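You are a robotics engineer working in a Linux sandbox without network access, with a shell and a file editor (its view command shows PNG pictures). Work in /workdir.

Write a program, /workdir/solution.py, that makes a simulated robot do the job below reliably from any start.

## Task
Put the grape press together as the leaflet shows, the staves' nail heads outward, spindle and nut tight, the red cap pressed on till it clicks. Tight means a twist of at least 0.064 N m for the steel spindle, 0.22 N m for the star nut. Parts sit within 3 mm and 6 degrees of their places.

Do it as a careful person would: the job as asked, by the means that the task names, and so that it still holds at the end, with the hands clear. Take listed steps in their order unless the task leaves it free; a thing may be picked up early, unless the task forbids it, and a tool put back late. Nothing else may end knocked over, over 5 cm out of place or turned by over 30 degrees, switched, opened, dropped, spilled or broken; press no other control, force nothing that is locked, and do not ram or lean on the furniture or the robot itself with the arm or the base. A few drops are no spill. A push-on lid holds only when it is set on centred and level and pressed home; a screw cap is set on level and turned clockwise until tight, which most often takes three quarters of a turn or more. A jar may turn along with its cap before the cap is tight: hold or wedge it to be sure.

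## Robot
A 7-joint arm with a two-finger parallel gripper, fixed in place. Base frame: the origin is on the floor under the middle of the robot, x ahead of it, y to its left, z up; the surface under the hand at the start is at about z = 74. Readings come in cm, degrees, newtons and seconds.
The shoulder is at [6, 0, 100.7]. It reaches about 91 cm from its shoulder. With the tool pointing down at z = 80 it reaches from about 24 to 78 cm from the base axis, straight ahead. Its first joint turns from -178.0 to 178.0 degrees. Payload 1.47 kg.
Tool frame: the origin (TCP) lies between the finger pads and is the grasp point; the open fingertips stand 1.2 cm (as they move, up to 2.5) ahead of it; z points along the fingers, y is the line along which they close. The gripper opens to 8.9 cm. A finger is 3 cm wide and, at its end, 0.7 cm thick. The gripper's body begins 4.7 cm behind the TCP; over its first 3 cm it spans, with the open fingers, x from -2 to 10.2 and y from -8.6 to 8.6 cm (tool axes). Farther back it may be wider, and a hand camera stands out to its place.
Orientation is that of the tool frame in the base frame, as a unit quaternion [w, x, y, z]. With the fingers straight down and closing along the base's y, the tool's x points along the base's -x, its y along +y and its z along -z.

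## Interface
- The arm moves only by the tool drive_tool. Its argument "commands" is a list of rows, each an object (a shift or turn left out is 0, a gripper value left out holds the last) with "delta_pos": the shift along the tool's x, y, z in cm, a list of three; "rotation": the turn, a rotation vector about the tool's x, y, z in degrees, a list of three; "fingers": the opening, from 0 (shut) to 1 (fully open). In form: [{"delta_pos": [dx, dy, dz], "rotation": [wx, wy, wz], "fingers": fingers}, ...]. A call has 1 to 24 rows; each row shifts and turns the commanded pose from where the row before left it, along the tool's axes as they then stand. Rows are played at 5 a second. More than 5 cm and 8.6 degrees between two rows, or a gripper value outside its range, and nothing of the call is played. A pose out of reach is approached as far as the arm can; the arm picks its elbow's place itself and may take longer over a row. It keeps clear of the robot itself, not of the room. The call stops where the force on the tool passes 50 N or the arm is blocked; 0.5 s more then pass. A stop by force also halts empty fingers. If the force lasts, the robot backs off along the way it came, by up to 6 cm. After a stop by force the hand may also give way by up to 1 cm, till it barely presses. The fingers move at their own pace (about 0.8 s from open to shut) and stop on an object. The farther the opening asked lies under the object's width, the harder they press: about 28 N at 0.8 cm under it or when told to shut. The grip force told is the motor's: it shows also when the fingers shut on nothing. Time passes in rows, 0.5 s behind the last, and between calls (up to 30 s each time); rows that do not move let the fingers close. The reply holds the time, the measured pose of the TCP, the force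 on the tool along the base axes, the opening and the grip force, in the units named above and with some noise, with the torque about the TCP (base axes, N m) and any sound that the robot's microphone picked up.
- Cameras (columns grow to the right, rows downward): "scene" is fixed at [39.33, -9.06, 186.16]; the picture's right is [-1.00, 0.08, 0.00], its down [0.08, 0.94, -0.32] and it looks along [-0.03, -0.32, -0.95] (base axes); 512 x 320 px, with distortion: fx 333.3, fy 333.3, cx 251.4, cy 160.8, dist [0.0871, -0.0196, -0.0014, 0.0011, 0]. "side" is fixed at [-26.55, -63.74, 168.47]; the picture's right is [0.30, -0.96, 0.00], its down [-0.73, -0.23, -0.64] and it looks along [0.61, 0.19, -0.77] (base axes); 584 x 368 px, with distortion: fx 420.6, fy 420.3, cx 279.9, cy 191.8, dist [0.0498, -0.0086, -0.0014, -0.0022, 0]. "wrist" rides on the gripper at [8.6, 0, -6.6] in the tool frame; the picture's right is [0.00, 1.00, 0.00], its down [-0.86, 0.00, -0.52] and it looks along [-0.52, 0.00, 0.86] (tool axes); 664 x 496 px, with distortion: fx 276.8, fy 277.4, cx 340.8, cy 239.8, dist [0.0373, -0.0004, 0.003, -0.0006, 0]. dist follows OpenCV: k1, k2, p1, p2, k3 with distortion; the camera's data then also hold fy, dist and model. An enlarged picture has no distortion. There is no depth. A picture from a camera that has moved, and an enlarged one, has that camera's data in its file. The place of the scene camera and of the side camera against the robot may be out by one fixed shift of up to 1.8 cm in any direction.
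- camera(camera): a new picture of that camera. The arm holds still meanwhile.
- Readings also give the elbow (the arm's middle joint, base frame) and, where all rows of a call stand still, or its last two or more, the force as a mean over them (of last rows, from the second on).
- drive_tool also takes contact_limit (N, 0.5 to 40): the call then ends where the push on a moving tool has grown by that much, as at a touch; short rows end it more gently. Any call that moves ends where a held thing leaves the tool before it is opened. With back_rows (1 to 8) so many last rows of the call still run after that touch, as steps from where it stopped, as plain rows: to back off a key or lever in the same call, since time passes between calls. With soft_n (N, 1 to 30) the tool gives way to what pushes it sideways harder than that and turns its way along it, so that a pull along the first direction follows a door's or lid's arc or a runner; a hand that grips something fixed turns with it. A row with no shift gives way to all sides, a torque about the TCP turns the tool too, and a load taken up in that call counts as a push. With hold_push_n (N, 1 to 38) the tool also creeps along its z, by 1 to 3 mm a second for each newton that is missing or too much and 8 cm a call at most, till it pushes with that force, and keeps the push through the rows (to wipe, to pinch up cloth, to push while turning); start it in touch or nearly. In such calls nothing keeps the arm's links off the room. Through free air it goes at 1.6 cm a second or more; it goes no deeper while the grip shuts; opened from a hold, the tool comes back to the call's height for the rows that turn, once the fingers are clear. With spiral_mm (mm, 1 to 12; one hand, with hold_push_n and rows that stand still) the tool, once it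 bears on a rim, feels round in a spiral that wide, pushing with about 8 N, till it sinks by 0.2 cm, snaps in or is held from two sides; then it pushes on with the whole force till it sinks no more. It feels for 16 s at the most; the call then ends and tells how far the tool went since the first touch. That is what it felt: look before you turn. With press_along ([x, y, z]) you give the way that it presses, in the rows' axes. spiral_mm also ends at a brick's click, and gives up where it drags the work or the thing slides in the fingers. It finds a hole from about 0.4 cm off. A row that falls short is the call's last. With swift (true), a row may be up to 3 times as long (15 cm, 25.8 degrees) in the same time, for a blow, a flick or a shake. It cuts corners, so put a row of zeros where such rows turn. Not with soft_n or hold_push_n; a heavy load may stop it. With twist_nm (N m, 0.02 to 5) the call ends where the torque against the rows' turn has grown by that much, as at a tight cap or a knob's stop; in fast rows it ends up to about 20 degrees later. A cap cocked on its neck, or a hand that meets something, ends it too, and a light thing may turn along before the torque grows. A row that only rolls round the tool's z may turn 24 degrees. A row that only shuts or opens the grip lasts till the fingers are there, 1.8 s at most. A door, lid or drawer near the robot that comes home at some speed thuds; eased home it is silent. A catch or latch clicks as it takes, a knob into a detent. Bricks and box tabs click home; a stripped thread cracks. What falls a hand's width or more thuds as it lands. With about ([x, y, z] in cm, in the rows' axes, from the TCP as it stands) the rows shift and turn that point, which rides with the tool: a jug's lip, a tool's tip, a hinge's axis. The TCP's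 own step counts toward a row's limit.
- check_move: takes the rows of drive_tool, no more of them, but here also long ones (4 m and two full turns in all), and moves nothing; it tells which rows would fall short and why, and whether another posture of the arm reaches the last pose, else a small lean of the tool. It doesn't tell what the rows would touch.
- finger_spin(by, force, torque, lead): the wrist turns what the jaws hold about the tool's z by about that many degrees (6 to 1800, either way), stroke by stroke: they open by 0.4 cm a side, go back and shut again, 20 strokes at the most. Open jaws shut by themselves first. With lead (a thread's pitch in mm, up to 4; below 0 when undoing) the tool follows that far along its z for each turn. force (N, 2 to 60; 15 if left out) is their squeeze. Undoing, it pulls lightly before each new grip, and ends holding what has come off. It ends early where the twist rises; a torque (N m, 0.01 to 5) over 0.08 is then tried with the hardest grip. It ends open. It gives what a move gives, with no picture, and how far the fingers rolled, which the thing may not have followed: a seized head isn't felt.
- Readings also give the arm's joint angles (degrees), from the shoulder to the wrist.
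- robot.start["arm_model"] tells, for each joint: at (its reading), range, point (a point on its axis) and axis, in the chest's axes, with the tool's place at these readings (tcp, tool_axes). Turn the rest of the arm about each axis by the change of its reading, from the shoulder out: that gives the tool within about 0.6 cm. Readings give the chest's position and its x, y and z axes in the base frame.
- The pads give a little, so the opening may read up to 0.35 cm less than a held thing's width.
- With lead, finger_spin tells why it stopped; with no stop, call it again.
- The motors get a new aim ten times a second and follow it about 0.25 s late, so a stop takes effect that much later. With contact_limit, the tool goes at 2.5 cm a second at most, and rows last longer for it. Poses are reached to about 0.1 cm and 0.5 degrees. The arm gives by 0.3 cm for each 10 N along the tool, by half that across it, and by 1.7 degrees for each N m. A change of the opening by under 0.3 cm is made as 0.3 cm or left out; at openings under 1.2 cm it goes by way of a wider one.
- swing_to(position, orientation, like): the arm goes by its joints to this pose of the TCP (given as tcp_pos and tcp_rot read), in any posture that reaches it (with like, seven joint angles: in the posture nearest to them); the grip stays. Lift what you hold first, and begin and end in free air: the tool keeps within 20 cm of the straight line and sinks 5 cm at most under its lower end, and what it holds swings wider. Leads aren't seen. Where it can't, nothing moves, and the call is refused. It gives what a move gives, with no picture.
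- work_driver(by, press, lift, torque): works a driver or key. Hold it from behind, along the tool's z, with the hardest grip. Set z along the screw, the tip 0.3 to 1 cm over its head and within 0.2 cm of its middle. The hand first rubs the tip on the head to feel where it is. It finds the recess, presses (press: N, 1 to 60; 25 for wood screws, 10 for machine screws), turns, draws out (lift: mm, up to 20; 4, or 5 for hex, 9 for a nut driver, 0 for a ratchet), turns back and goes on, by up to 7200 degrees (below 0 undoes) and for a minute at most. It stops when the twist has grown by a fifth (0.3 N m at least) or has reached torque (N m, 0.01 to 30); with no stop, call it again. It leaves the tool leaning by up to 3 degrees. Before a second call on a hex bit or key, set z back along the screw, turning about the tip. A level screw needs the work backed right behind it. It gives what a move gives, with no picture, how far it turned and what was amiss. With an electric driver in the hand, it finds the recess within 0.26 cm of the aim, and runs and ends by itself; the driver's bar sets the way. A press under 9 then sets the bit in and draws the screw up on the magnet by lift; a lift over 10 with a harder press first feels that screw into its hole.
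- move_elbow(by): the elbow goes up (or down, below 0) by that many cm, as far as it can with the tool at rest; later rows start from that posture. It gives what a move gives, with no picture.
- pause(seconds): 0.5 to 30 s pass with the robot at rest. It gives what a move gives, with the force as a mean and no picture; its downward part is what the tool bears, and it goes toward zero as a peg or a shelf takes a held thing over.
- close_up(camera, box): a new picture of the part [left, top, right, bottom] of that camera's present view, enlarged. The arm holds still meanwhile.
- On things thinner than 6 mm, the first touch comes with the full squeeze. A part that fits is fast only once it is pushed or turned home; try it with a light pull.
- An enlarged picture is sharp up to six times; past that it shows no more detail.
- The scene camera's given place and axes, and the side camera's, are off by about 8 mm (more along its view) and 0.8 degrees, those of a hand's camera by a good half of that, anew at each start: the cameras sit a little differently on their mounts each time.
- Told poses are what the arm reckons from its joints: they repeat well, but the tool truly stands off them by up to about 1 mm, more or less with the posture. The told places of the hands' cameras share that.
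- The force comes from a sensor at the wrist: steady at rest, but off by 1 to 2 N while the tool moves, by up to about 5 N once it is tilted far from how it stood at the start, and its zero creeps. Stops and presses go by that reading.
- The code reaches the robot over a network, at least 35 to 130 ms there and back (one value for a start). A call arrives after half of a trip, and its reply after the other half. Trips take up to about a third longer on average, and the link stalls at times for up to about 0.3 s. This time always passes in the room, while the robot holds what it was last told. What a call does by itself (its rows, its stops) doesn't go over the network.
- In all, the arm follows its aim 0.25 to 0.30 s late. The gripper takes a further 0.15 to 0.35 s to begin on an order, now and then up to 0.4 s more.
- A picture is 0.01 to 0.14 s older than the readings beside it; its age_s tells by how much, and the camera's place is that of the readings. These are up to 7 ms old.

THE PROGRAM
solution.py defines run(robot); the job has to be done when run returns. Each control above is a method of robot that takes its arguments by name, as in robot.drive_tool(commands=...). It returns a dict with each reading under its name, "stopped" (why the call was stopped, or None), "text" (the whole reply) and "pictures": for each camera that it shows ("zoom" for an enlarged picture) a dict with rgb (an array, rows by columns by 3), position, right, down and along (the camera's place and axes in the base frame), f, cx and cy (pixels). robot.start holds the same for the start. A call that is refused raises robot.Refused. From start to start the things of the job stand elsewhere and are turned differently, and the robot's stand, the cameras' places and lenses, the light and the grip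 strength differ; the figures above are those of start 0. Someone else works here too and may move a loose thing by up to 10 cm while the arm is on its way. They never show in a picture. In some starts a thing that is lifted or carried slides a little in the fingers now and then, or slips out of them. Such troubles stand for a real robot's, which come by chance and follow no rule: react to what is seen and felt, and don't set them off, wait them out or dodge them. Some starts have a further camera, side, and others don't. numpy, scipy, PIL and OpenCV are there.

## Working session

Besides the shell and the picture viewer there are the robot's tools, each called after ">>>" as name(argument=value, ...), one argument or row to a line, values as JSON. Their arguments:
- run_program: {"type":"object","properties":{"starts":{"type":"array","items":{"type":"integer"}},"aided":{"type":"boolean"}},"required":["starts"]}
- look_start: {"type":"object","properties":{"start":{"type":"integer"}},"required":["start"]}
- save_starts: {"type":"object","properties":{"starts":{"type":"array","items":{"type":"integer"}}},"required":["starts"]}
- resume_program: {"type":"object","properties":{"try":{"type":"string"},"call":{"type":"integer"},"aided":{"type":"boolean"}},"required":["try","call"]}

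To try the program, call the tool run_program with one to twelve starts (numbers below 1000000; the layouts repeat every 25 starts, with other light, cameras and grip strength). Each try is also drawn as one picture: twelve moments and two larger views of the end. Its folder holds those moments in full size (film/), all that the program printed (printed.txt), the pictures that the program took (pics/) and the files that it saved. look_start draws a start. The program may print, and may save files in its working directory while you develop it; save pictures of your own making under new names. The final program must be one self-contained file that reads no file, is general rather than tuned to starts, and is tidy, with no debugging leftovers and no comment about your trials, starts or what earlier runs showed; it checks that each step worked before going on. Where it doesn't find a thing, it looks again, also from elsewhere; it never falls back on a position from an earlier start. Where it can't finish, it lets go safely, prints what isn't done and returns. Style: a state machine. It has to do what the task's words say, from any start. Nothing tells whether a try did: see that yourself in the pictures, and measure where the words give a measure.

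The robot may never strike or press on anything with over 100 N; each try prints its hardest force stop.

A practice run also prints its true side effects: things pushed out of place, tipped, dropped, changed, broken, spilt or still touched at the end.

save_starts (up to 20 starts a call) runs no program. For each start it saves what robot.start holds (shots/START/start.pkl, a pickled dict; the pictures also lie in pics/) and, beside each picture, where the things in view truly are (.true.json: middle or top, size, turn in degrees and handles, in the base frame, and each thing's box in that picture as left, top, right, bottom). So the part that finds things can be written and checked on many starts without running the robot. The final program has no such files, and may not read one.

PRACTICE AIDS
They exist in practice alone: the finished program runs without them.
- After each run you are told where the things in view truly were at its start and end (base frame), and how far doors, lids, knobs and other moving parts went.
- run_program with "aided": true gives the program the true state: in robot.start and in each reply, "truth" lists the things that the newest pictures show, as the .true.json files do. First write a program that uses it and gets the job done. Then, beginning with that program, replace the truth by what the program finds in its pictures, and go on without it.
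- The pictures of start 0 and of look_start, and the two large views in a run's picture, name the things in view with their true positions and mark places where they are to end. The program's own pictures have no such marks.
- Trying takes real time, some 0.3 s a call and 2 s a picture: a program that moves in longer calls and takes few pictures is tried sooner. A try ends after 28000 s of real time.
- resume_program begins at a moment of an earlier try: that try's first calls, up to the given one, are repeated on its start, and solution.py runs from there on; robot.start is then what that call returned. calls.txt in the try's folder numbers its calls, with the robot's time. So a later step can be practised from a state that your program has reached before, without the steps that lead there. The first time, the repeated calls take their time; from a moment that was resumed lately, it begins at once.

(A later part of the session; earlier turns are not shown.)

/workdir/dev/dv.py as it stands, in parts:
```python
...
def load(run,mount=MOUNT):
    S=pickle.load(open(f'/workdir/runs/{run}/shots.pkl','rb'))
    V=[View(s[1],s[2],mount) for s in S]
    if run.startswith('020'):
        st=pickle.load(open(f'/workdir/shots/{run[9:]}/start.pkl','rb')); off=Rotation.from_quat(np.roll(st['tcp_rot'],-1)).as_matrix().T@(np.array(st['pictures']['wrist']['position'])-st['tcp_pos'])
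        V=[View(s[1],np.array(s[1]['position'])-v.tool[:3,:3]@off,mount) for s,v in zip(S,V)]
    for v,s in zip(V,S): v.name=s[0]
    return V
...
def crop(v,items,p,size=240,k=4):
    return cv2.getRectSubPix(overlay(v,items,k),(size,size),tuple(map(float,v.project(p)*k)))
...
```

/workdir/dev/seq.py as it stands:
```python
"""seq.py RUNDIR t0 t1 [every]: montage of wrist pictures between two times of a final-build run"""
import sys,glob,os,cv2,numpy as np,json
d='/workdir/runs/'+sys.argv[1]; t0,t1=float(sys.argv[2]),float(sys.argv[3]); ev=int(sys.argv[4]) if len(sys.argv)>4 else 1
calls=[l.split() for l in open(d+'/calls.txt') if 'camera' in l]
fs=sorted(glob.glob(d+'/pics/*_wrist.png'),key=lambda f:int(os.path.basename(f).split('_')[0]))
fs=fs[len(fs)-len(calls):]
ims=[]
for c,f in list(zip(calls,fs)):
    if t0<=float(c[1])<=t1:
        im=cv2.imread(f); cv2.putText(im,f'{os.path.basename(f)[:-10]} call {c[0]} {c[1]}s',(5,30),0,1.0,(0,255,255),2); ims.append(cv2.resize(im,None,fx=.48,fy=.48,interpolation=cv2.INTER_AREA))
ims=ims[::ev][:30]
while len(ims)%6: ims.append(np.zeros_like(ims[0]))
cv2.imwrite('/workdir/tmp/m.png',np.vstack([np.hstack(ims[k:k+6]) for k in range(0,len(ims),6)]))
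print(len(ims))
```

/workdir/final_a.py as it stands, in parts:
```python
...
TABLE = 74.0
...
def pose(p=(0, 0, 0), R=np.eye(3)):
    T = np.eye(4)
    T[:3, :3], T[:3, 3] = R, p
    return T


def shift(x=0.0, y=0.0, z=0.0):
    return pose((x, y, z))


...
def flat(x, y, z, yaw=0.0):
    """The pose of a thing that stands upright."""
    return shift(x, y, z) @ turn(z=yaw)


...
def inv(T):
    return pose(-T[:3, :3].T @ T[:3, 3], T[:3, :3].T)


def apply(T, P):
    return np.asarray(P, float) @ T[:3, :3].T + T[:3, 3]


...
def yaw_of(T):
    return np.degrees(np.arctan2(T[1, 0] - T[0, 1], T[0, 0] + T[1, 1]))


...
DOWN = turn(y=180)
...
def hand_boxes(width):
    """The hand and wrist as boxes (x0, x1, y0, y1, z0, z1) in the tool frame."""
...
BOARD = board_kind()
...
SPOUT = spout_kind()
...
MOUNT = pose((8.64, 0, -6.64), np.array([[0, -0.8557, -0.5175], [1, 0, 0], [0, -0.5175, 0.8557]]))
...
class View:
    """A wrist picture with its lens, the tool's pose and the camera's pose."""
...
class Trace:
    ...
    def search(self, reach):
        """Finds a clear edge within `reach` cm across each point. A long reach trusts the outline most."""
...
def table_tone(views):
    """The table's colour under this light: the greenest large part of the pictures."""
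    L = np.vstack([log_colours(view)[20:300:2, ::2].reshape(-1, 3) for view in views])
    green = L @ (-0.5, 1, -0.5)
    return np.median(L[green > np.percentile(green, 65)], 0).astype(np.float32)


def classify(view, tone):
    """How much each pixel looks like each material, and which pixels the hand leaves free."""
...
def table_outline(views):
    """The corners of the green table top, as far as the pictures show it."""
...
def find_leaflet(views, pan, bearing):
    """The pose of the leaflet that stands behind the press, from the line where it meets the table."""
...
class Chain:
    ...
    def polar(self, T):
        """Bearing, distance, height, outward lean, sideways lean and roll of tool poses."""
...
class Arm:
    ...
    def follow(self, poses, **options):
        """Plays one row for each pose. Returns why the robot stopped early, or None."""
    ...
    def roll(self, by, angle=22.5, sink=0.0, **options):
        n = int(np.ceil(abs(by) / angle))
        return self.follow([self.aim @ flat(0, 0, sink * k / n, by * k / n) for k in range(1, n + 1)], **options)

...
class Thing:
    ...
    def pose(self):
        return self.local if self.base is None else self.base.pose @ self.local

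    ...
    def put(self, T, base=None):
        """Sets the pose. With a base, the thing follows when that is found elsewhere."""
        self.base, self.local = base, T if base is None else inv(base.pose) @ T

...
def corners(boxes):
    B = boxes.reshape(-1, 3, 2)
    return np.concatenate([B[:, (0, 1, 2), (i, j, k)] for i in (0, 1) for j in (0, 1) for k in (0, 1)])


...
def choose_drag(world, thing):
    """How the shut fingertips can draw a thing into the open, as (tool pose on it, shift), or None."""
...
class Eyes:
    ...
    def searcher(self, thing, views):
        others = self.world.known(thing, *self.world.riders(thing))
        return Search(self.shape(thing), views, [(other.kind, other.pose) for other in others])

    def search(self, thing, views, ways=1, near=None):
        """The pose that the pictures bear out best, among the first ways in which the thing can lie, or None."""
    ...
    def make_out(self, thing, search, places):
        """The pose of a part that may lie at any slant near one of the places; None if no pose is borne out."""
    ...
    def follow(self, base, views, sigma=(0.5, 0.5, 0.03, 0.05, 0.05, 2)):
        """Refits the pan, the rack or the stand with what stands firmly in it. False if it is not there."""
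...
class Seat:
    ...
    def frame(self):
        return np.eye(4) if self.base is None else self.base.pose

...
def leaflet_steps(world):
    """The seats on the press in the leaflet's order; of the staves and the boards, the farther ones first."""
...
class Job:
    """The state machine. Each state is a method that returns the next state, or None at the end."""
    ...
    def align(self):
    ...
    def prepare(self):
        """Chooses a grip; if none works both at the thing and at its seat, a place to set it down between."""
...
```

```bash
cd /workdir/dev; cat p7_eyes.py; cd ..; python dev/seq.py 042_start251 860 1060; sed -n 495,600p runs/042_start251/calls.txt | tr '\n' ';'
```

```text
# ---------------------------------------------------------------- keeping the world in step with the pictures

ROUND_FAR = ((0, 55), (-28, 55), (28, 55))
ROUND_NEAR = ((22, 40), (-22, 40))
ROUND_WIDE = ((-55, 50), (55, 50))


class Eyes:
    """Moves the wrist camera about, and finds and follows things in its pictures."""

    def __init__(self, arm, world):
        self.arm, self.world, self.tone = arm, world, None

    def travel(self, goal):
        """Goes to a tool pose over everything that is in the way."""
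        arm = self.arm
        for again in (False, True):
            stopped = arm.line(*self.world.route(arm.aim, goal, arm.width, arm.load))
            if stopped:
                raise Trouble(f"the arm did not get through ({stopped})")
            arm.raise_elbow()
            if again or not arm.twisted():
                break
            arm.untwist()

    def look(self):
        return classify(self.arm.picture(), self.tone)

    def overview(self, bearing, stops):
        """Pictures of the table from high up, at bearings and distances round the shoulder."""
        views = []
        for aside, distance in stops:
            self.travel(self.arm.chain.from_polar(bearing + aside, distance, TABLE + 38, 31))
            views.append(self.arm.picture())
        if self.tone is None:
            self.tone = table_tone(views)
        return [classify(view, self.tone) for view in views]

    def inspect(self, point, rolls=(-75, 75), away=13.0):
        """Pictures of a place from several sides."""
        views = []
        for roll in sorted(rolls, key=lambda r: abs(r - self.arm.joints[6])):
            self.travel(self.world.vantage(point, roll, self.arm.width, away))
            views.append(self.look())
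        return views

    def covers(self, kind, T, *skip):
        load = self.arm.load
        return self.world.covers(kind, T, *skip) + ([(load[0].mesh, self.arm.tool @ load[1])] if load else [])

    def shape(self, thing):
        """The kind to search for: the rack is known by the staves that stand in it."""
        if thing is self.world.rack:
            return rack_kind(SLOTS if thing.local is None else [stave.local for stave in self.world.riders(thing)])
        return thing.kind

    def seeds(self, thing, search, near=None):
        """Places on the table where the pictures show a thing's colour and no known thing accounts for it."""
        kind = search.kind
        return [p for p in search.seeds(TABLE + min(apply(kind.rests[0], kind.centre)[2], 4))
                if self.world.on_table(p) > 0.5 and (near is None or np.linalg.norm((p - near)[:2]) < 14)
                and all(np.linalg.norm((p - q)[:2]) > 3 for q in thing.barren)]

    def searcher(self, thing, views):
        others = self.world.known(thing, *self.world.riders(thing))
        return Search(self.shape(thing), views, [(other.kind, other.pose) for other in others])

    def search(self, thing, views, ways=1, near=None):
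        """The pose that the pictures bear out best, among the first ways in which the thing can lie, or None."""
        world, search = self.world, self.searcher(thing, views)
        kind, best = search.kind, (0.75, None)
        found = [f for p in self.seeds(thing, search, near)[:10] for f in search.around(
            (p[0], p[1], world.level(p) if thing in world.parts else TABLE), kind.rests[:ways], 0.7 * kind.radius + 1)]
        for score, T in sorted(found, key=lambda f: -f[0])[:2 + len(kind.rests[:ways])]:
            shown = [view for view, _ in search.best_views(apply(T, kind.centre))]
            covers = self.covers(kind, T, thing, *world.riders(thing))
            T, share = fit_pose(kind.mesh, T, shown, (1, 1, 0.05, 0.1, 0.1, 5), WIDE, covers)
            if score > 0.2 and score + share > best[0]:
                best = score + share, search.spun(T)
        return best[1]

    def make_out(self, thing, search, places):
        """The pose of a part that may lie at any slant near one of the places; None if no pose is borne out."""
        kind, world, random = thing.kind, self.world, np.random.default_rng(0)
        fellows = [other.middle for other in world.known(thing) if other.kind is kind]

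        def rate(T, bonus=0.0, sigma=(0.6, 0.6, 0.5, 10, 10, 10)):
            views = [view for view, _ in search.best_views(apply(T, kind.centre))]
            covers = self.covers(kind, T, thing)
            T, share = fit_pose(kind.mesh, T, views, sigma, (0.9, 0.7) + WIDE + FINE[-1:], covers)
            middle = apply(T, kind.centre)
            barred = world.on_table(middle) < 0.5 or any(np.linalg.norm(middle - p) < 1 for p in fellows)
            sunk = max(world.sunk(apply(T, kind.mesh.V)) - 0.2, 0)
            colour = search.match([T], 0)[0][0]
            marks = nail_score(kind, T, views, covers) + thread_score(kind, T, views, covers)
            return share + 0.4 * colour + 0.15 * marks + bonus - barred - 0.4 * sunk, T

        rated = [] if thing.local is None else [rate(thing.pose, 0.12 if thing.base else 0.0)]
        for p in places:
            for floor in {world.level(p + (x, y, 0)) for x, y in product((-3, 0, 3), repeat=2)}:
                rated += [rate(T) for _, T in search.around((p[0], p[1], floor), kind.rests, 3.0)[:6]]
            rated += [rate(T) for T in search.anyhow(p, 4.5, world.points(thing), 24)]
        middle = shift(*kind.bounds.reshape(3, 2).mean(1))
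        for size in (1.0, 1.0, 0.6, 0.4):
            for T in leaders(kind, rated, 3):
                jolts = [nudge(size * random.normal(0, (0.5, 0.5, 0.5, 14, 14, 14))) for _ in range(5)]
                rated += [rate(T @ middle @ J @ inv(middle)) for J in jolts + [turn(x=180), turn(y=180), turn(z=180)]]
        for T in leaders(kind, rated, 3) + [T for _, T in rated[:1]]:
            resting = search.spun(kind.settled(T, world.level(apply(T, kind.centre))))
            rated += [rate(shift(*aside) @ resting, 0.06, (0.6, 0.6, 0.03, 0.2, 0.2, 10))
                      for aside in [(0, 0), *circle(0.35, 4)]]
        merit, T = max(rated, key=lambda f: f[0], default=(0, None))
        return T if merit > 0.85 else None

    def refit(self, thing, views, sigma, reaches, T=None, frame=None):
        """A thing's pose after fitting it to the pictures, and whether they really show it there."""
        T, kind = thing.pose if T is None else T, thing.kind
        covers = self.covers(kind, T, thing)
        T, share = fit_pose(kind.mesh, T, views, sigma, reaches, covers, frame)
        colour = max(colour_share(kind, T, view, covers) for view in views)
        return T, share if colour > 0.25 or share > 0.7 else 0.0

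    def follow(self, base, views, sigma=(0.5, 0.5, 0.03, 0.05, 0.05, 2)):
        """Refits the pan, the rack or the stand with what stands firmly in it. False if it is not there."""
        riders = [thing for thing in self.world.riders(base) if base is not self.world.pan or thing.kind is SPINDLE]
        mesh = base.kind.mesh.joined([(thing.kind.mesh, thing.local) for thing in riders])
        covers = self.covers(base.kind, base.pose, base, *riders)
        for reaches in (FINE, WIDE + FINE[-1:]):
            T, share = fit_pose(mesh, base.pose, views, sigma, reaches, covers, base.pose)
            if share > (0.62 if reaches is FINE else 0.45):
                base.put(flat(*T[:2, 3], TABLE, yaw_of(T)))
                return True
        return False

    def refresh(self, views, place, *skip):
        """Notes where loose parts near a place have gone, if the pictures show them elsewhere."""
        for thing in self.world.known(*skip):
            if thing in self.world.parts and thing.base is None and np.linalg.norm((thing.middle - place)[:2]) < 22:
                if self.refit(thing, views, (0.3, 0.3, 0.03, 0.2, 0.2, 3), WIDE)[1] < 0.45:
                    T = self.search(thing, views, None, thing.middle)
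                    if T is not None:
                        thing.put(T)
                        thing.doubtful = True

    def held(self, view, in_doubt):
        """Where the load is in the hand, allowing for a slide or a swing between the pads; None if it is not seen."""
        kind, start = self.arm.load[0], view.tool @ self.arm.load[1]
        pads = view.tool @ shift(z=tip(self.arm.width) - 0.6)
        T, share = fit_pose(kind.mesh, start, [view], (0.25, 0.03, 0.1, 0.7, 3, 0.7), FINE, frame=pads)
        if share < (0.55 if in_doubt else 0.35):
            down, best = -pads[2, :3] * (1, 0, 1), share
            for slide, swing in product(np.arange(0, 2.5, 0.45), (0, -10, 10, -22, 22, -35, 35)):
                frame = pads @ turn(y=swing)
                U, other = fit_pose(kind.mesh, frame @ shift(*slide * down) @ inv(pads) @ start, [view],
                                    (0.4, 0.03, 0.3, 1, 6, 1), WIDE + FINE[-1:], frame=frame)
                x, y, z = apply(inv(pads) @ U, kind.dots).T
                gripped = np.abs(y[(np.abs(x) < 1.4) & (z < 0.1)]).max(initial=0) > self.arm.width / 2 - 0.1
                slid = np.linalg.norm((inv(pads) @ U @ inv(start) @ pads)[:3, 3])
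                merit = other - 0.12 - 0.1 * slid - 0.002 * abs(swing)
                if gripped and merit > best:
                    T, share, best = U, other, merit
        return inv(view.tool) @ T if share > 0.25 else None
18
495 936.8 s camera;496 938.5 s drive_tool;497 941.0 s drive_tool;498 942.6 s drive_tool;499 944.1 s drive_tool;500 947.6 s drive_tool;501 948.5 s drive_tool;502 948.6 s camera;503 949.6 s drive_tool;504 955.2 s drive_tool;505 958.5 s drive_tool;506 959.8 s drive_tool;507 961.3 s drive_tool;508 962.2 s drive_tool;509 962.4 s camera;510 966.3 s drive_tool;511 971.1 s drive_tool;512 972.8 s drive_tool;513 972.9 s camera;514 974.7 s drive_tool;515 977.8 s drive_tool;516 979.3 s drive_tool;517 980.8 s drive_tool;518 984.7 s drive_tool;519 986.0 s drive_tool;520 987.5 s drive_tool;521 989.4 s drive_tool;522 991.4 s drive_tool;523 992.3 s drive_tool;524 992.5 s camera;525 997.0 s drive_tool;526 998.1 s move_elbow;527 999.0 s drive_tool;528 999.2 s camera;529 1001.1 s drive_tool;530 1003.4 s drive_tool;531 1004.2 s drive_tool;532 1004.4 s camera;533 1007.3 s drive_tool;534 1008.2 s drive_tool;535 1008.3 s camera;536 1013.0 s drive_tool;537 1013.9 s drive_tool;538 1014.0 s camera;539 1030.5 s drive_tool;540 1032.5 s drive_tool;541 1035.3 s drive_tool;542 1036.2 s drive_tool;543 1038.3 s drive_tool;544 1043.8 s drive_tool;545 1048.7 s drive_tool;546 1050.6 s drive_tool;547 1052.1 s drive_tool;548 1054.0 s drive_tool;549 1056.2 s drive_tool;550 1057.1 s drive_tool;551 1057.2 s camera;552 1060.3 s drive_tool;553 1061.2 s drive_tool;554 1061.3 s camera;555 1064.4 s drive_tool;556 1065.3 s drive_tool;557 1065.4 s camera;558 1079.6 s drive_tool;559 1081.6 s drive_tool;560 1082.5 s drive_tool;561 1082.6 s camera;562 1087.5 s drive_tool;563 1088.4 s drive_tool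;564 1088.5 s camera;565 1090.2 s drive_tool;566 1091.9 s drive_tool;567 1092.8 s drive_tool;568 1093.0 s camera;569 1095.8 s drive_tool;570 1096.7 s drive_tool;571 1096.8 s camera;572 1099.9 s drive_tool;573 1100.8 s drive_tool;574 1100.9 s camera;575 1116.4 s drive_tool;576 1120.0 s drive_tool;577 1122.6 s drive_tool;578 1123.5 s drive_tool;579 1125.8 s drive_tool;580 1131.3 s drive_tool;581 1138.0 s drive_tool;582 1139.8 s drive_tool;583 1141.3 s drive_tool;584 1143.0 s drive_tool;585 1145.0 s drive_tool;586 1145.9 s drive_tool;587 1146.0 s camera;588 1149.0 s drive_tool;589 1149.9 s drive_tool;590 1150.1 s camera;591 1152.8 s drive_tool;592 1153.7 s drive_tool;593 1153.9 s camera;594 1166.8 s drive_tool;595 1168.5 s drive_tool;596 1169.4 s drive_tool;597 1169.5 s camera;598 1174.0 s drive_tool;599 1175.1 s drive_tool;600 1175.2 s camera;
```

View /workdir/tmp/m.png

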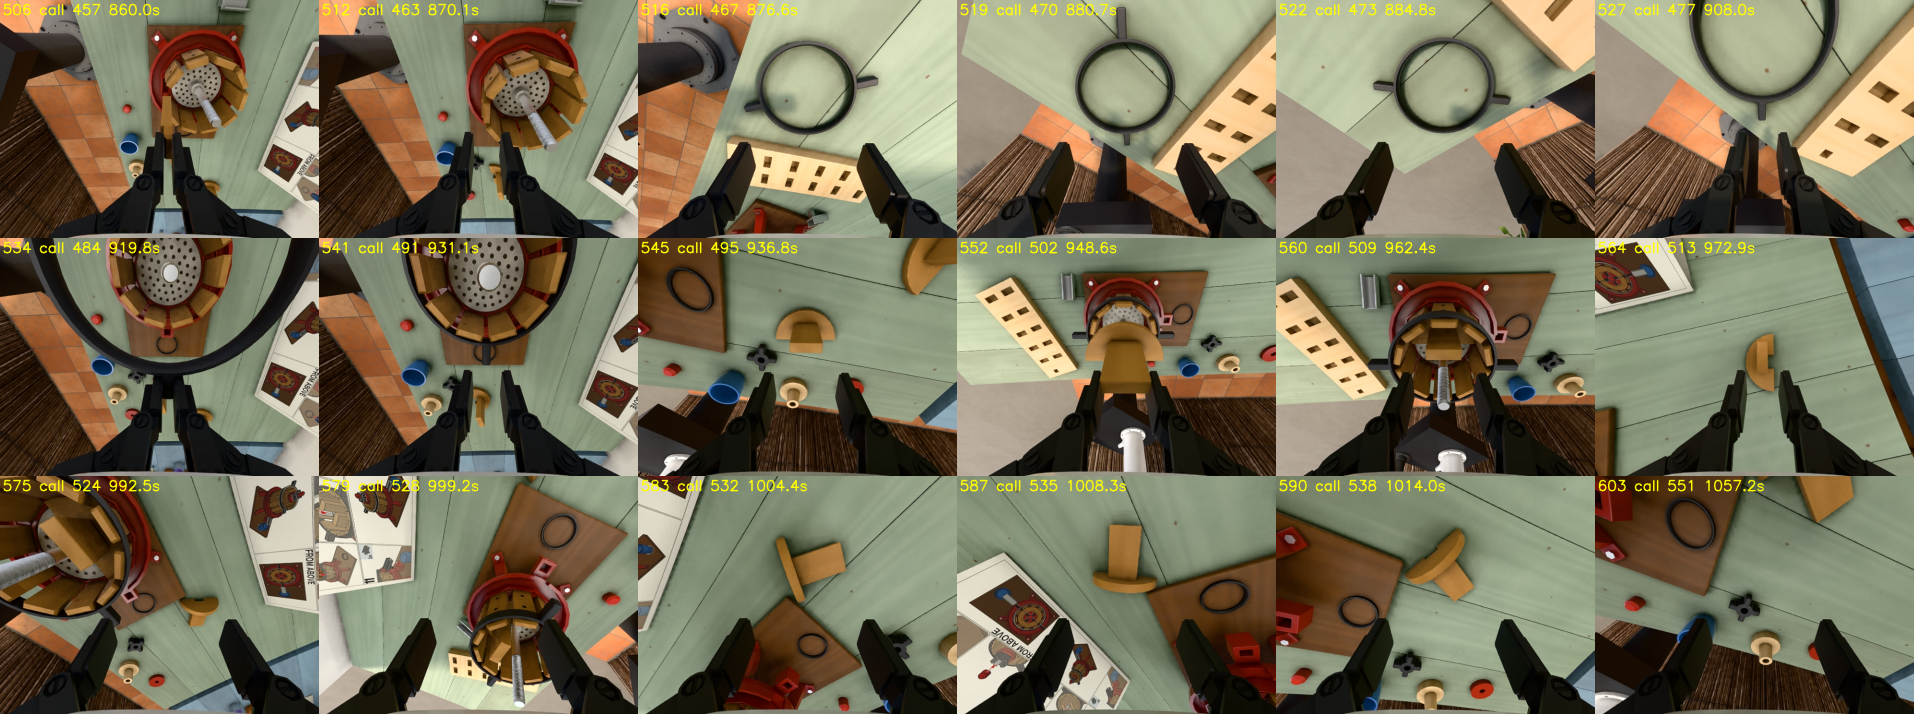

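>>> save_starts(
  starts=[251],
)

```text
shots/251: start.pkl, pics/000_scene.true.json, pics/000_wrist.true.json, pics/000_side.true.json
```

```bash
cd /workdir/dev; sed -n 1,75p p3_view.py; grep -n "^def \|^class " p4_search.py; cat t28.py | head -60; grep camera ../runs/042_start251/calls.txt | head -14 | tr '\n' ';'; ls ../runs/042_start251/pics | sort -n | head -20 | tr '\n' ' '
```

```text
# ---------------------------------------------------------------- pictures and edge fitting

MOUNT = pose((8.64, 0, -6.64), np.array([[0, -0.8557, -0.5175], [1, 0, 0], [0, -0.5175, 0.8557]]))


def fill(points, mesh, eye, shape):
    """A mask of the mesh's triangles that face the eye, its corners being at the given pixels (NaN: out of sight)."""
    mask = np.zeros(shape, np.uint8)
    facing = (((eye - mesh.V[mesh.F[:, 0]]) * mesh.N).sum(1) > 0) & ~np.isnan(points[mesh.F, 0]).any(1)
    for corners in np.round(np.clip(points[mesh.F[facing]], -4000, 4000) * 16).astype(np.int32):
        cv2.fillConvexPoly(mask, corners, 1, shift=4)
    return mask


class View:
    """A wrist picture with its lens, the tool's pose and the camera's pose."""

    def __init__(self, pic, tcp, mount=MOUNT, opening=8.9):
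        self.rgb = pic["rgb"]
        self.soft = cv2.GaussianBlur(np.sqrt(self.rgb.astype(np.float32) + 8) * 16, (0, 0), 0.9)
        self.h, self.w = self.rgb.shape[:2]
        self.f = np.array([pic["f"], pic.get("fy", pic["f"])], float)
        self.c = np.array([pic["cx"], pic["cy"]], float)
        self.dist = np.array(pic.get("dist", np.zeros(5)), float)
        axes = np.array([pic["right"], pic["down"], pic["along"]], float).T
        self.tool = pose(tcp, Rotation.from_matrix(axes @ MOUNT[:3, :3].T).as_matrix())
        self.cam, self.hand, self.colours = self.tool @ mount, hand_mesh(opening), None

    def pixels(self, Q):
        """Pixel places of points given in the camera's axes."""
        xy = Q[..., :2] / np.maximum(Q[..., 2:], 1e-3)
        k1, k2, p1, p2, _ = self.dist
        x, y = np.clip(xy[..., 0], -3, 3), np.clip(xy[..., 1], -3, 3)
        r2 = x * x + y * y
        g = 1 + k1 * r2 + k2 * np.minimum(r2, 2) ** 2
        xd = x * g + 2 * p1 * x * y + p2 * (r2 + 2 * x * x)
        yd = y * g + 2 * p2 * x * y + p1 * (r2 + 2 * y * y)
        return np.stack([xd, yd], -1) * self.f + self.c

    def project(self, P):
        return self.pixels(apply(inv(self.cam), P))

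    def inside(self, uv, margin=2):
        return ((uv >= margin) & (uv <= np.array([self.w, self.h]) - 1 - margin)).all(-1)

    def on_level(self, uv, z):
        """Where the rays through pixels meet the level z."""
        K = np.array([[self.f[0], 0, self.c[0]], [0, self.f[1], self.c[1]], [0, 0, 1]])
        xy = cv2.undistortPoints(np.array(uv, float).reshape(-1, 1, 2), K, self.dist)[:, 0]
        d = np.c_[xy, np.ones(len(xy))] @ self.cam[:3, :3].T
        return self.cam[:3, 3] + d * ((z - self.cam[2, 3]) / np.minimum(d[:, 2:], -1e-3))

    def silhouette(self, mesh, T):
        Q = apply(inv(self.cam) @ T, mesh.V)
        points = np.where(Q[:, 2:] > 0.5, self.pixels(Q), np.nan)
        return fill(points, mesh, apply(inv(T), self.cam[:3, 3]), (self.h, self.w))

    def sample(self, image, uv):
        uv = uv.astype(np.float32)
        return cv2.remap(image, uv[..., 0], uv[..., 1], cv2.INTER_LINEAR, borderMode=cv2.BORDER_REPLICATE)


class Trace:
    """Points along the visible edges of a mesh in one view, and where the picture shows those edges."""

    def __init__(self, view, mesh, T, covers=(), most=500):
        """T is the mesh's pose in the camera's axes; covers are (mesh, pose) pairs in the same axes."""
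        self.view, self.mesh, self.T = view, mesh, T
        eye = inv(T)[:3, 3]
        E = mesh.edges(eye)
        ends = apply(T, mesh.V[E])
        px = view.pixels(ends)
        length = np.linalg.norm(px[:, 1] - px[:, 0], axis=1) * (ends[..., 2].min(1) > 1)
        count = np.ceil(length / max(5.0, length.sum() / (2 * most)) - 0.25).astype(int)
        k = np.repeat(np.arange(len(E)), count)
8:def ramp(x, a, b):
12:def log_colours(view):
16:def table_tone(views):
23:def classify(view, tone):
43:def plane_grid(middle, half, scale, z):
49:def table_outline(views):
62:def find_leaflet(views, pan, bearing):
82:class Search:
225:def leaders(kind, rated, count):
234:def fit_pose(mesh, T, views, sigma, reaches, covers=(), frame=None):
249:def in_sight(P, view, covers):
257:def colour_share(kind, T, view, covers=()):
263:def nail_score(kind, T, views, covers):
275:def thread_score(kind, T, views, covers):
287:def calibrate(views, pan):
from dv import *
import time
RUNS={s:(f'023_start{s}' if s!=4 else '022_start4') for s in range(12)}
def fresh(s):
    M=metas(RUNS[s]); n=min(k for k in M if M[k]['state'] not in('survey','calibrate','identify'))
    job=job_of(RUNS[s],M[n]); job.restart=job.choose; w=job.world
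    if s==3: w.parts[4].put(next(m['things'][8][0] for m in M.values() if m['things'][8][0] is not None))
    if s in (2,6,11):
        ns=[n for n in M if M[n]['state']=='examine' and M[n]['thing']==13][-3:]; j=job_of(RUNS[s],M[ns[-1]]); th=j.world.parts[9]
        w.parts[9].put(j.eyes.make_out(th,j.eyes.searcher(th,[view_of(M[n]) for n in ns]),[th.middle]))
    return job
def dry(job,upto=99,verbose=False):
    w=job.world; c=w.chain; at=c.from_polar(job.bearing,40,112,31); out=[]
    while len(job.done)<min(upto,len(job.steps)):
        t=time.time()
        for p in w.parts: p.doubtful=False
        try:
            st=job.choose()
            while st.__name__ not in('approach','find','let_go','drag'):
                if st.__name__=='examine': job.examined=job.thing; job.thing.doubtful=False; st=job.choose
                st=st()
            if st.__name__!='approach': out.append(st.__name__.upper()+' '+job.thing.kind.name); break
            p,th,seat=job.plan,job.thing,job.seat
            hover=w.hover(p.take,p.opening); w.route(hover,shift(z=max(w.lift(p.take,p.opening,w.points()),2))@p.take,p.opening)
            r=w.route(at,hover,p.opening)
            if th is w.pan: out.append(f'SLIDE {np.linalg.norm((p.leave-p.take)[:2,3]):.1f}'); th.put(p.target); job.moves=0; at=p.leave; continue
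            th.put(None); load=(th.kind,inv(p.grip))
            r=w.route(shift(z=2)@p.take,shift(z=max(w.lift(p.leave,p.width,w.points(),load),seat.mouth+2))@p.leave,p.width,load)
            th.put(shift(z=-seat.travel)@p.target,seat.base); at=shift(z=6)@p.leave
            a,b=c.polar(p.take).round().astype(int),c.polar(p.leave).round().astype(int)
            out.append(th.kind.name.split()[-1][:4]+('' if seat.base is w.pan else '>'+(seat.base.kind.name if seat.base else '%d'%tilt_of(p.target)))+('~' if p.loose else '')+(f'(w{p.width:.1f} {a[3]},{a[4]}|{b[3]},{b[4]})' if verbose or max(abs(np.r_[a[3:5],b[3:5]]))>3 else '')+(f'[{time.time()-t:.0f}s]' if time.time()-t>6 else ''))
            if seat.base is w.pan: job.done.append(th); job.moves=0
            if job.moves>5: out.append('LOOP'); break
        except Trouble as e: out.append(f'TROUBLE {e} [{time.time()-t:.0f}s]'); break
    return out
if __name__=='__main__':
  for n in map(int,sys.argv[1:]):
    t=time.time(); job=fresh(n); print(n,round(float(job.world.chain.distance(job.world.pan.pose)),1),' '.join(dry(job)).replace('stav stav stav stav stav','5st'),round(time.time()-t),flush=True)
5 6.5 s camera;8 9.7 s camera;11 14.0 s camera;15 25.5 s camera;18 29.9 s camera;21 34.4 s camera;33 59.6 s camera;36 63.0 s camera;41 94.2 s camera;48 106.2 s camera;56 119.7 s camera;63 129.9 s camera;71 141.1 s camera;78 149.4 s camera;000_scene.json 000_scene.png 000_side.json 000_side.png 000_wrist.json 000_wrist.png 006_wrist.json 006_wrist.png 009_wrist.json 009_wrist.png 013_wrist.json 013_wrist.png 018_wrist.json 018_wrist.png 022_wrist.json 022_wrist.png 026_wrist.json 026_wrist.png 042_wrist.json 042_wrist.png 
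```

```bash
cd /workdir/dev; cat > t58.py <<'E'
"""Rebuilds the world of 042_start251 at call 538 from its pictures."""
from dv import *
R='042_start251'
st=pickle.load(open('/workdir/shots/251/start.pkl','rb'))
off=Rotation.from_quat(np.roll(st['tcp_rot'],-1)).as_matrix().T@(np.array(st['pictures']['wrist']['position'])-st['tcp_pos'])
calls=[int(l.split()[0]) for l in open(f'/workdir/runs/{R}/calls.txt') if 'camera' in l]
fs=sorted(glob.glob(f'/workdir/runs/{R}/pics/*_wrist.json'),key=lambda f:int(os.path.basename(f).split('_')[0]))[1:]
def V(call,mount=MOUNT,tone=None):
    f=fs[calls.index(call)]; j=json.load(open(f)); j['rgb']=cv2.imread(f[:-4]+'png')[...,::-1].copy()
    v=View(j,np.zeros(3)); v=View(j,np.array(j['position'])-v.tool[:3,:3]@off,mount)
    return v if tone is None else classify(v,tone)
class Bot:
    Refused=ValueError; start=st
if __name__=='__main__':
    job=Job(Bot); w=job.world; e=job.eyes
    vs=[V(c) for c in (5,8,11)]; e.tone=table_tone(vs); vs=[classify(v,e.tone) for v in vs]
    w.outline=table_outline(vs); pan=e.search(w.pan,vs); w.pan.put(flat(*pan[:2,3],TABLE,yaw_of(pan)))
    job.views=vs+[V(c,MOUNT,e.tone) for c in (15,18,21)]; job.align(); m=job.arm.mount
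    vs=[V(c,m,e.tone) for c in (5,8,11,33,36)]; w.outline=table_outline(vs); w.leaflet.put(find_leaflet(vs,w.pan.pose,job.bearing))
    w.rack.put(e.search(w.rack,vs,1))
    late=[V(c,m,e.tone) for c in (603,606,609,612,615)]
    w.pan.put(flat(48.6,44.9,TABLE,-48)); job.steps=leaflet_steps(w)
    for seat in job.steps[:14]:
        th=next(t for t in w.parts if t.kind is seat.kind and t not in job.done); th.put(shift(z=-seat.travel)@seat.frame@seat.places[0],w.pan); job.done.append(th)
    print(e.follow(w.pan,late),w.pan.pose[:3,3])
    for th in [w.stand,*w.parts]:
        if th.local is None: th.put(e.search(th,late,None if th.kind in (SPOUT,BOARD) else 1)); print(th.kind.name,th.local is not None and th.middle)
    th=w.large[2]; near=[V(c,m,e.tone) for c in (532,535,538)]
    th.put(e.make_out(th,e.searcher(th,near),[th.middle])); print(th.pose)
    names={id(w.pan):0,id(w.rack):2,id(w.stand):3}; ths=[w.pan,w.leaflet,w.rack,w.stand,*w.parts]
    pickle.dump(dict(things=[(t.local,None if t.base is None else names[id(t.base)]) for t in ths],outline=w.outline,mount=m,tone=e.tone,load=None,thing=ths.index(th),done=[w.parts.index(t) for t in job.done],start={k:v for k,v in st.items() if k!='pictures'}|{'pictures':{'scene':{k:v for k,v in st['pictures']['scene'].items() if k!='rgb'}}}),open('/workdir/tmp/s251.pkl','wb'))
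    cv2.imwrite('/workdir/tmp/m.png',np.hstack([crop(v,[(BOARD.mesh,th.pose)],th.middle,500,2) for v in near])[...,::-1])
E
time python t58.py
cat > t59.py <<'E'
from dv import *
import time
def job251():
    m=pickle.load(open('/workdir/tmp/s251.pkl','rb'))
    class Bot: Refused=ValueError; start=m['start']
    job=Job(Bot); w=job.world; ths=[w.pan,w.leaflet,w.rack,w.stand,*w.parts]
    for t,(l,b) in zip(ths,m['things']): t.local,t.base=l,None if b is None else ths[b]
    w.outline=m['outline']; job.arm.mount=m['mount']; job.eyes.tone=m['tone']; job.thing=ths[m['thing']]; job.done=[w.parts[i] for i in m['done']]; job.steps=leaflet_steps(w); job.restart=job.choose
    return job
if __name__=='__main__':
    job=job251(); w=job.world; th=job.thing; job.examined=th; job.seat=job.steps[14]
    print(w.chain.polar(shift(*th.middle)@DOWN)); t=time.time()
    s=job.prepare(); print(s.__name__,time.time()-t)
    if job.plan: print(job.plan.width,job.plan.loose,w.chain.polar(job.plan.take),w.chain.polar(job.plan.leave))
    T,way=choose_drag(w,th); print(w.chain.polar(T),way)
    C=apply(T,corners(hand_boxes(0)[:2])); low=C[C[:,2]<C[:,2].min()+.05].mean(0); print(low,apply(inv(th.pose),low), way@th.pose[:3,:3])
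E
python t59.py
```

```text
True [48.748 44.929 74.   ]
stand [59.581  8.823 75.293]
pressing board [73.883 33.435 75.824]
cup [50.35  18.103 76.059]
thrust plate [70.123  2.201 74.493]
star nut [59.831 19.3   75.119]
cap [42.745 26.777 74.839]
spout [44.367 59.042 75.377]
[[ 0.969  0.052  0.242 73.162]
 [ 0.248 -0.201 -0.948 36.239]
 [-0.     0.978 -0.208 74.104]
 [ 0.     0.     0.     1.   ]]
[  26.21    75.666   75.86     0.      -0.    -153.79 ]
drag 1.8623998165130615
[25.282 77.203 79.135 19.997  0.324 -0.929] [-8.485 -8.485  0.   ]
[75.292 32.708 76.333] [1.188 3.    3.4  ] [-10.323   1.269   5.986]
real	0m41.705s
user	0m43.996s
sys	0m0.324s
```

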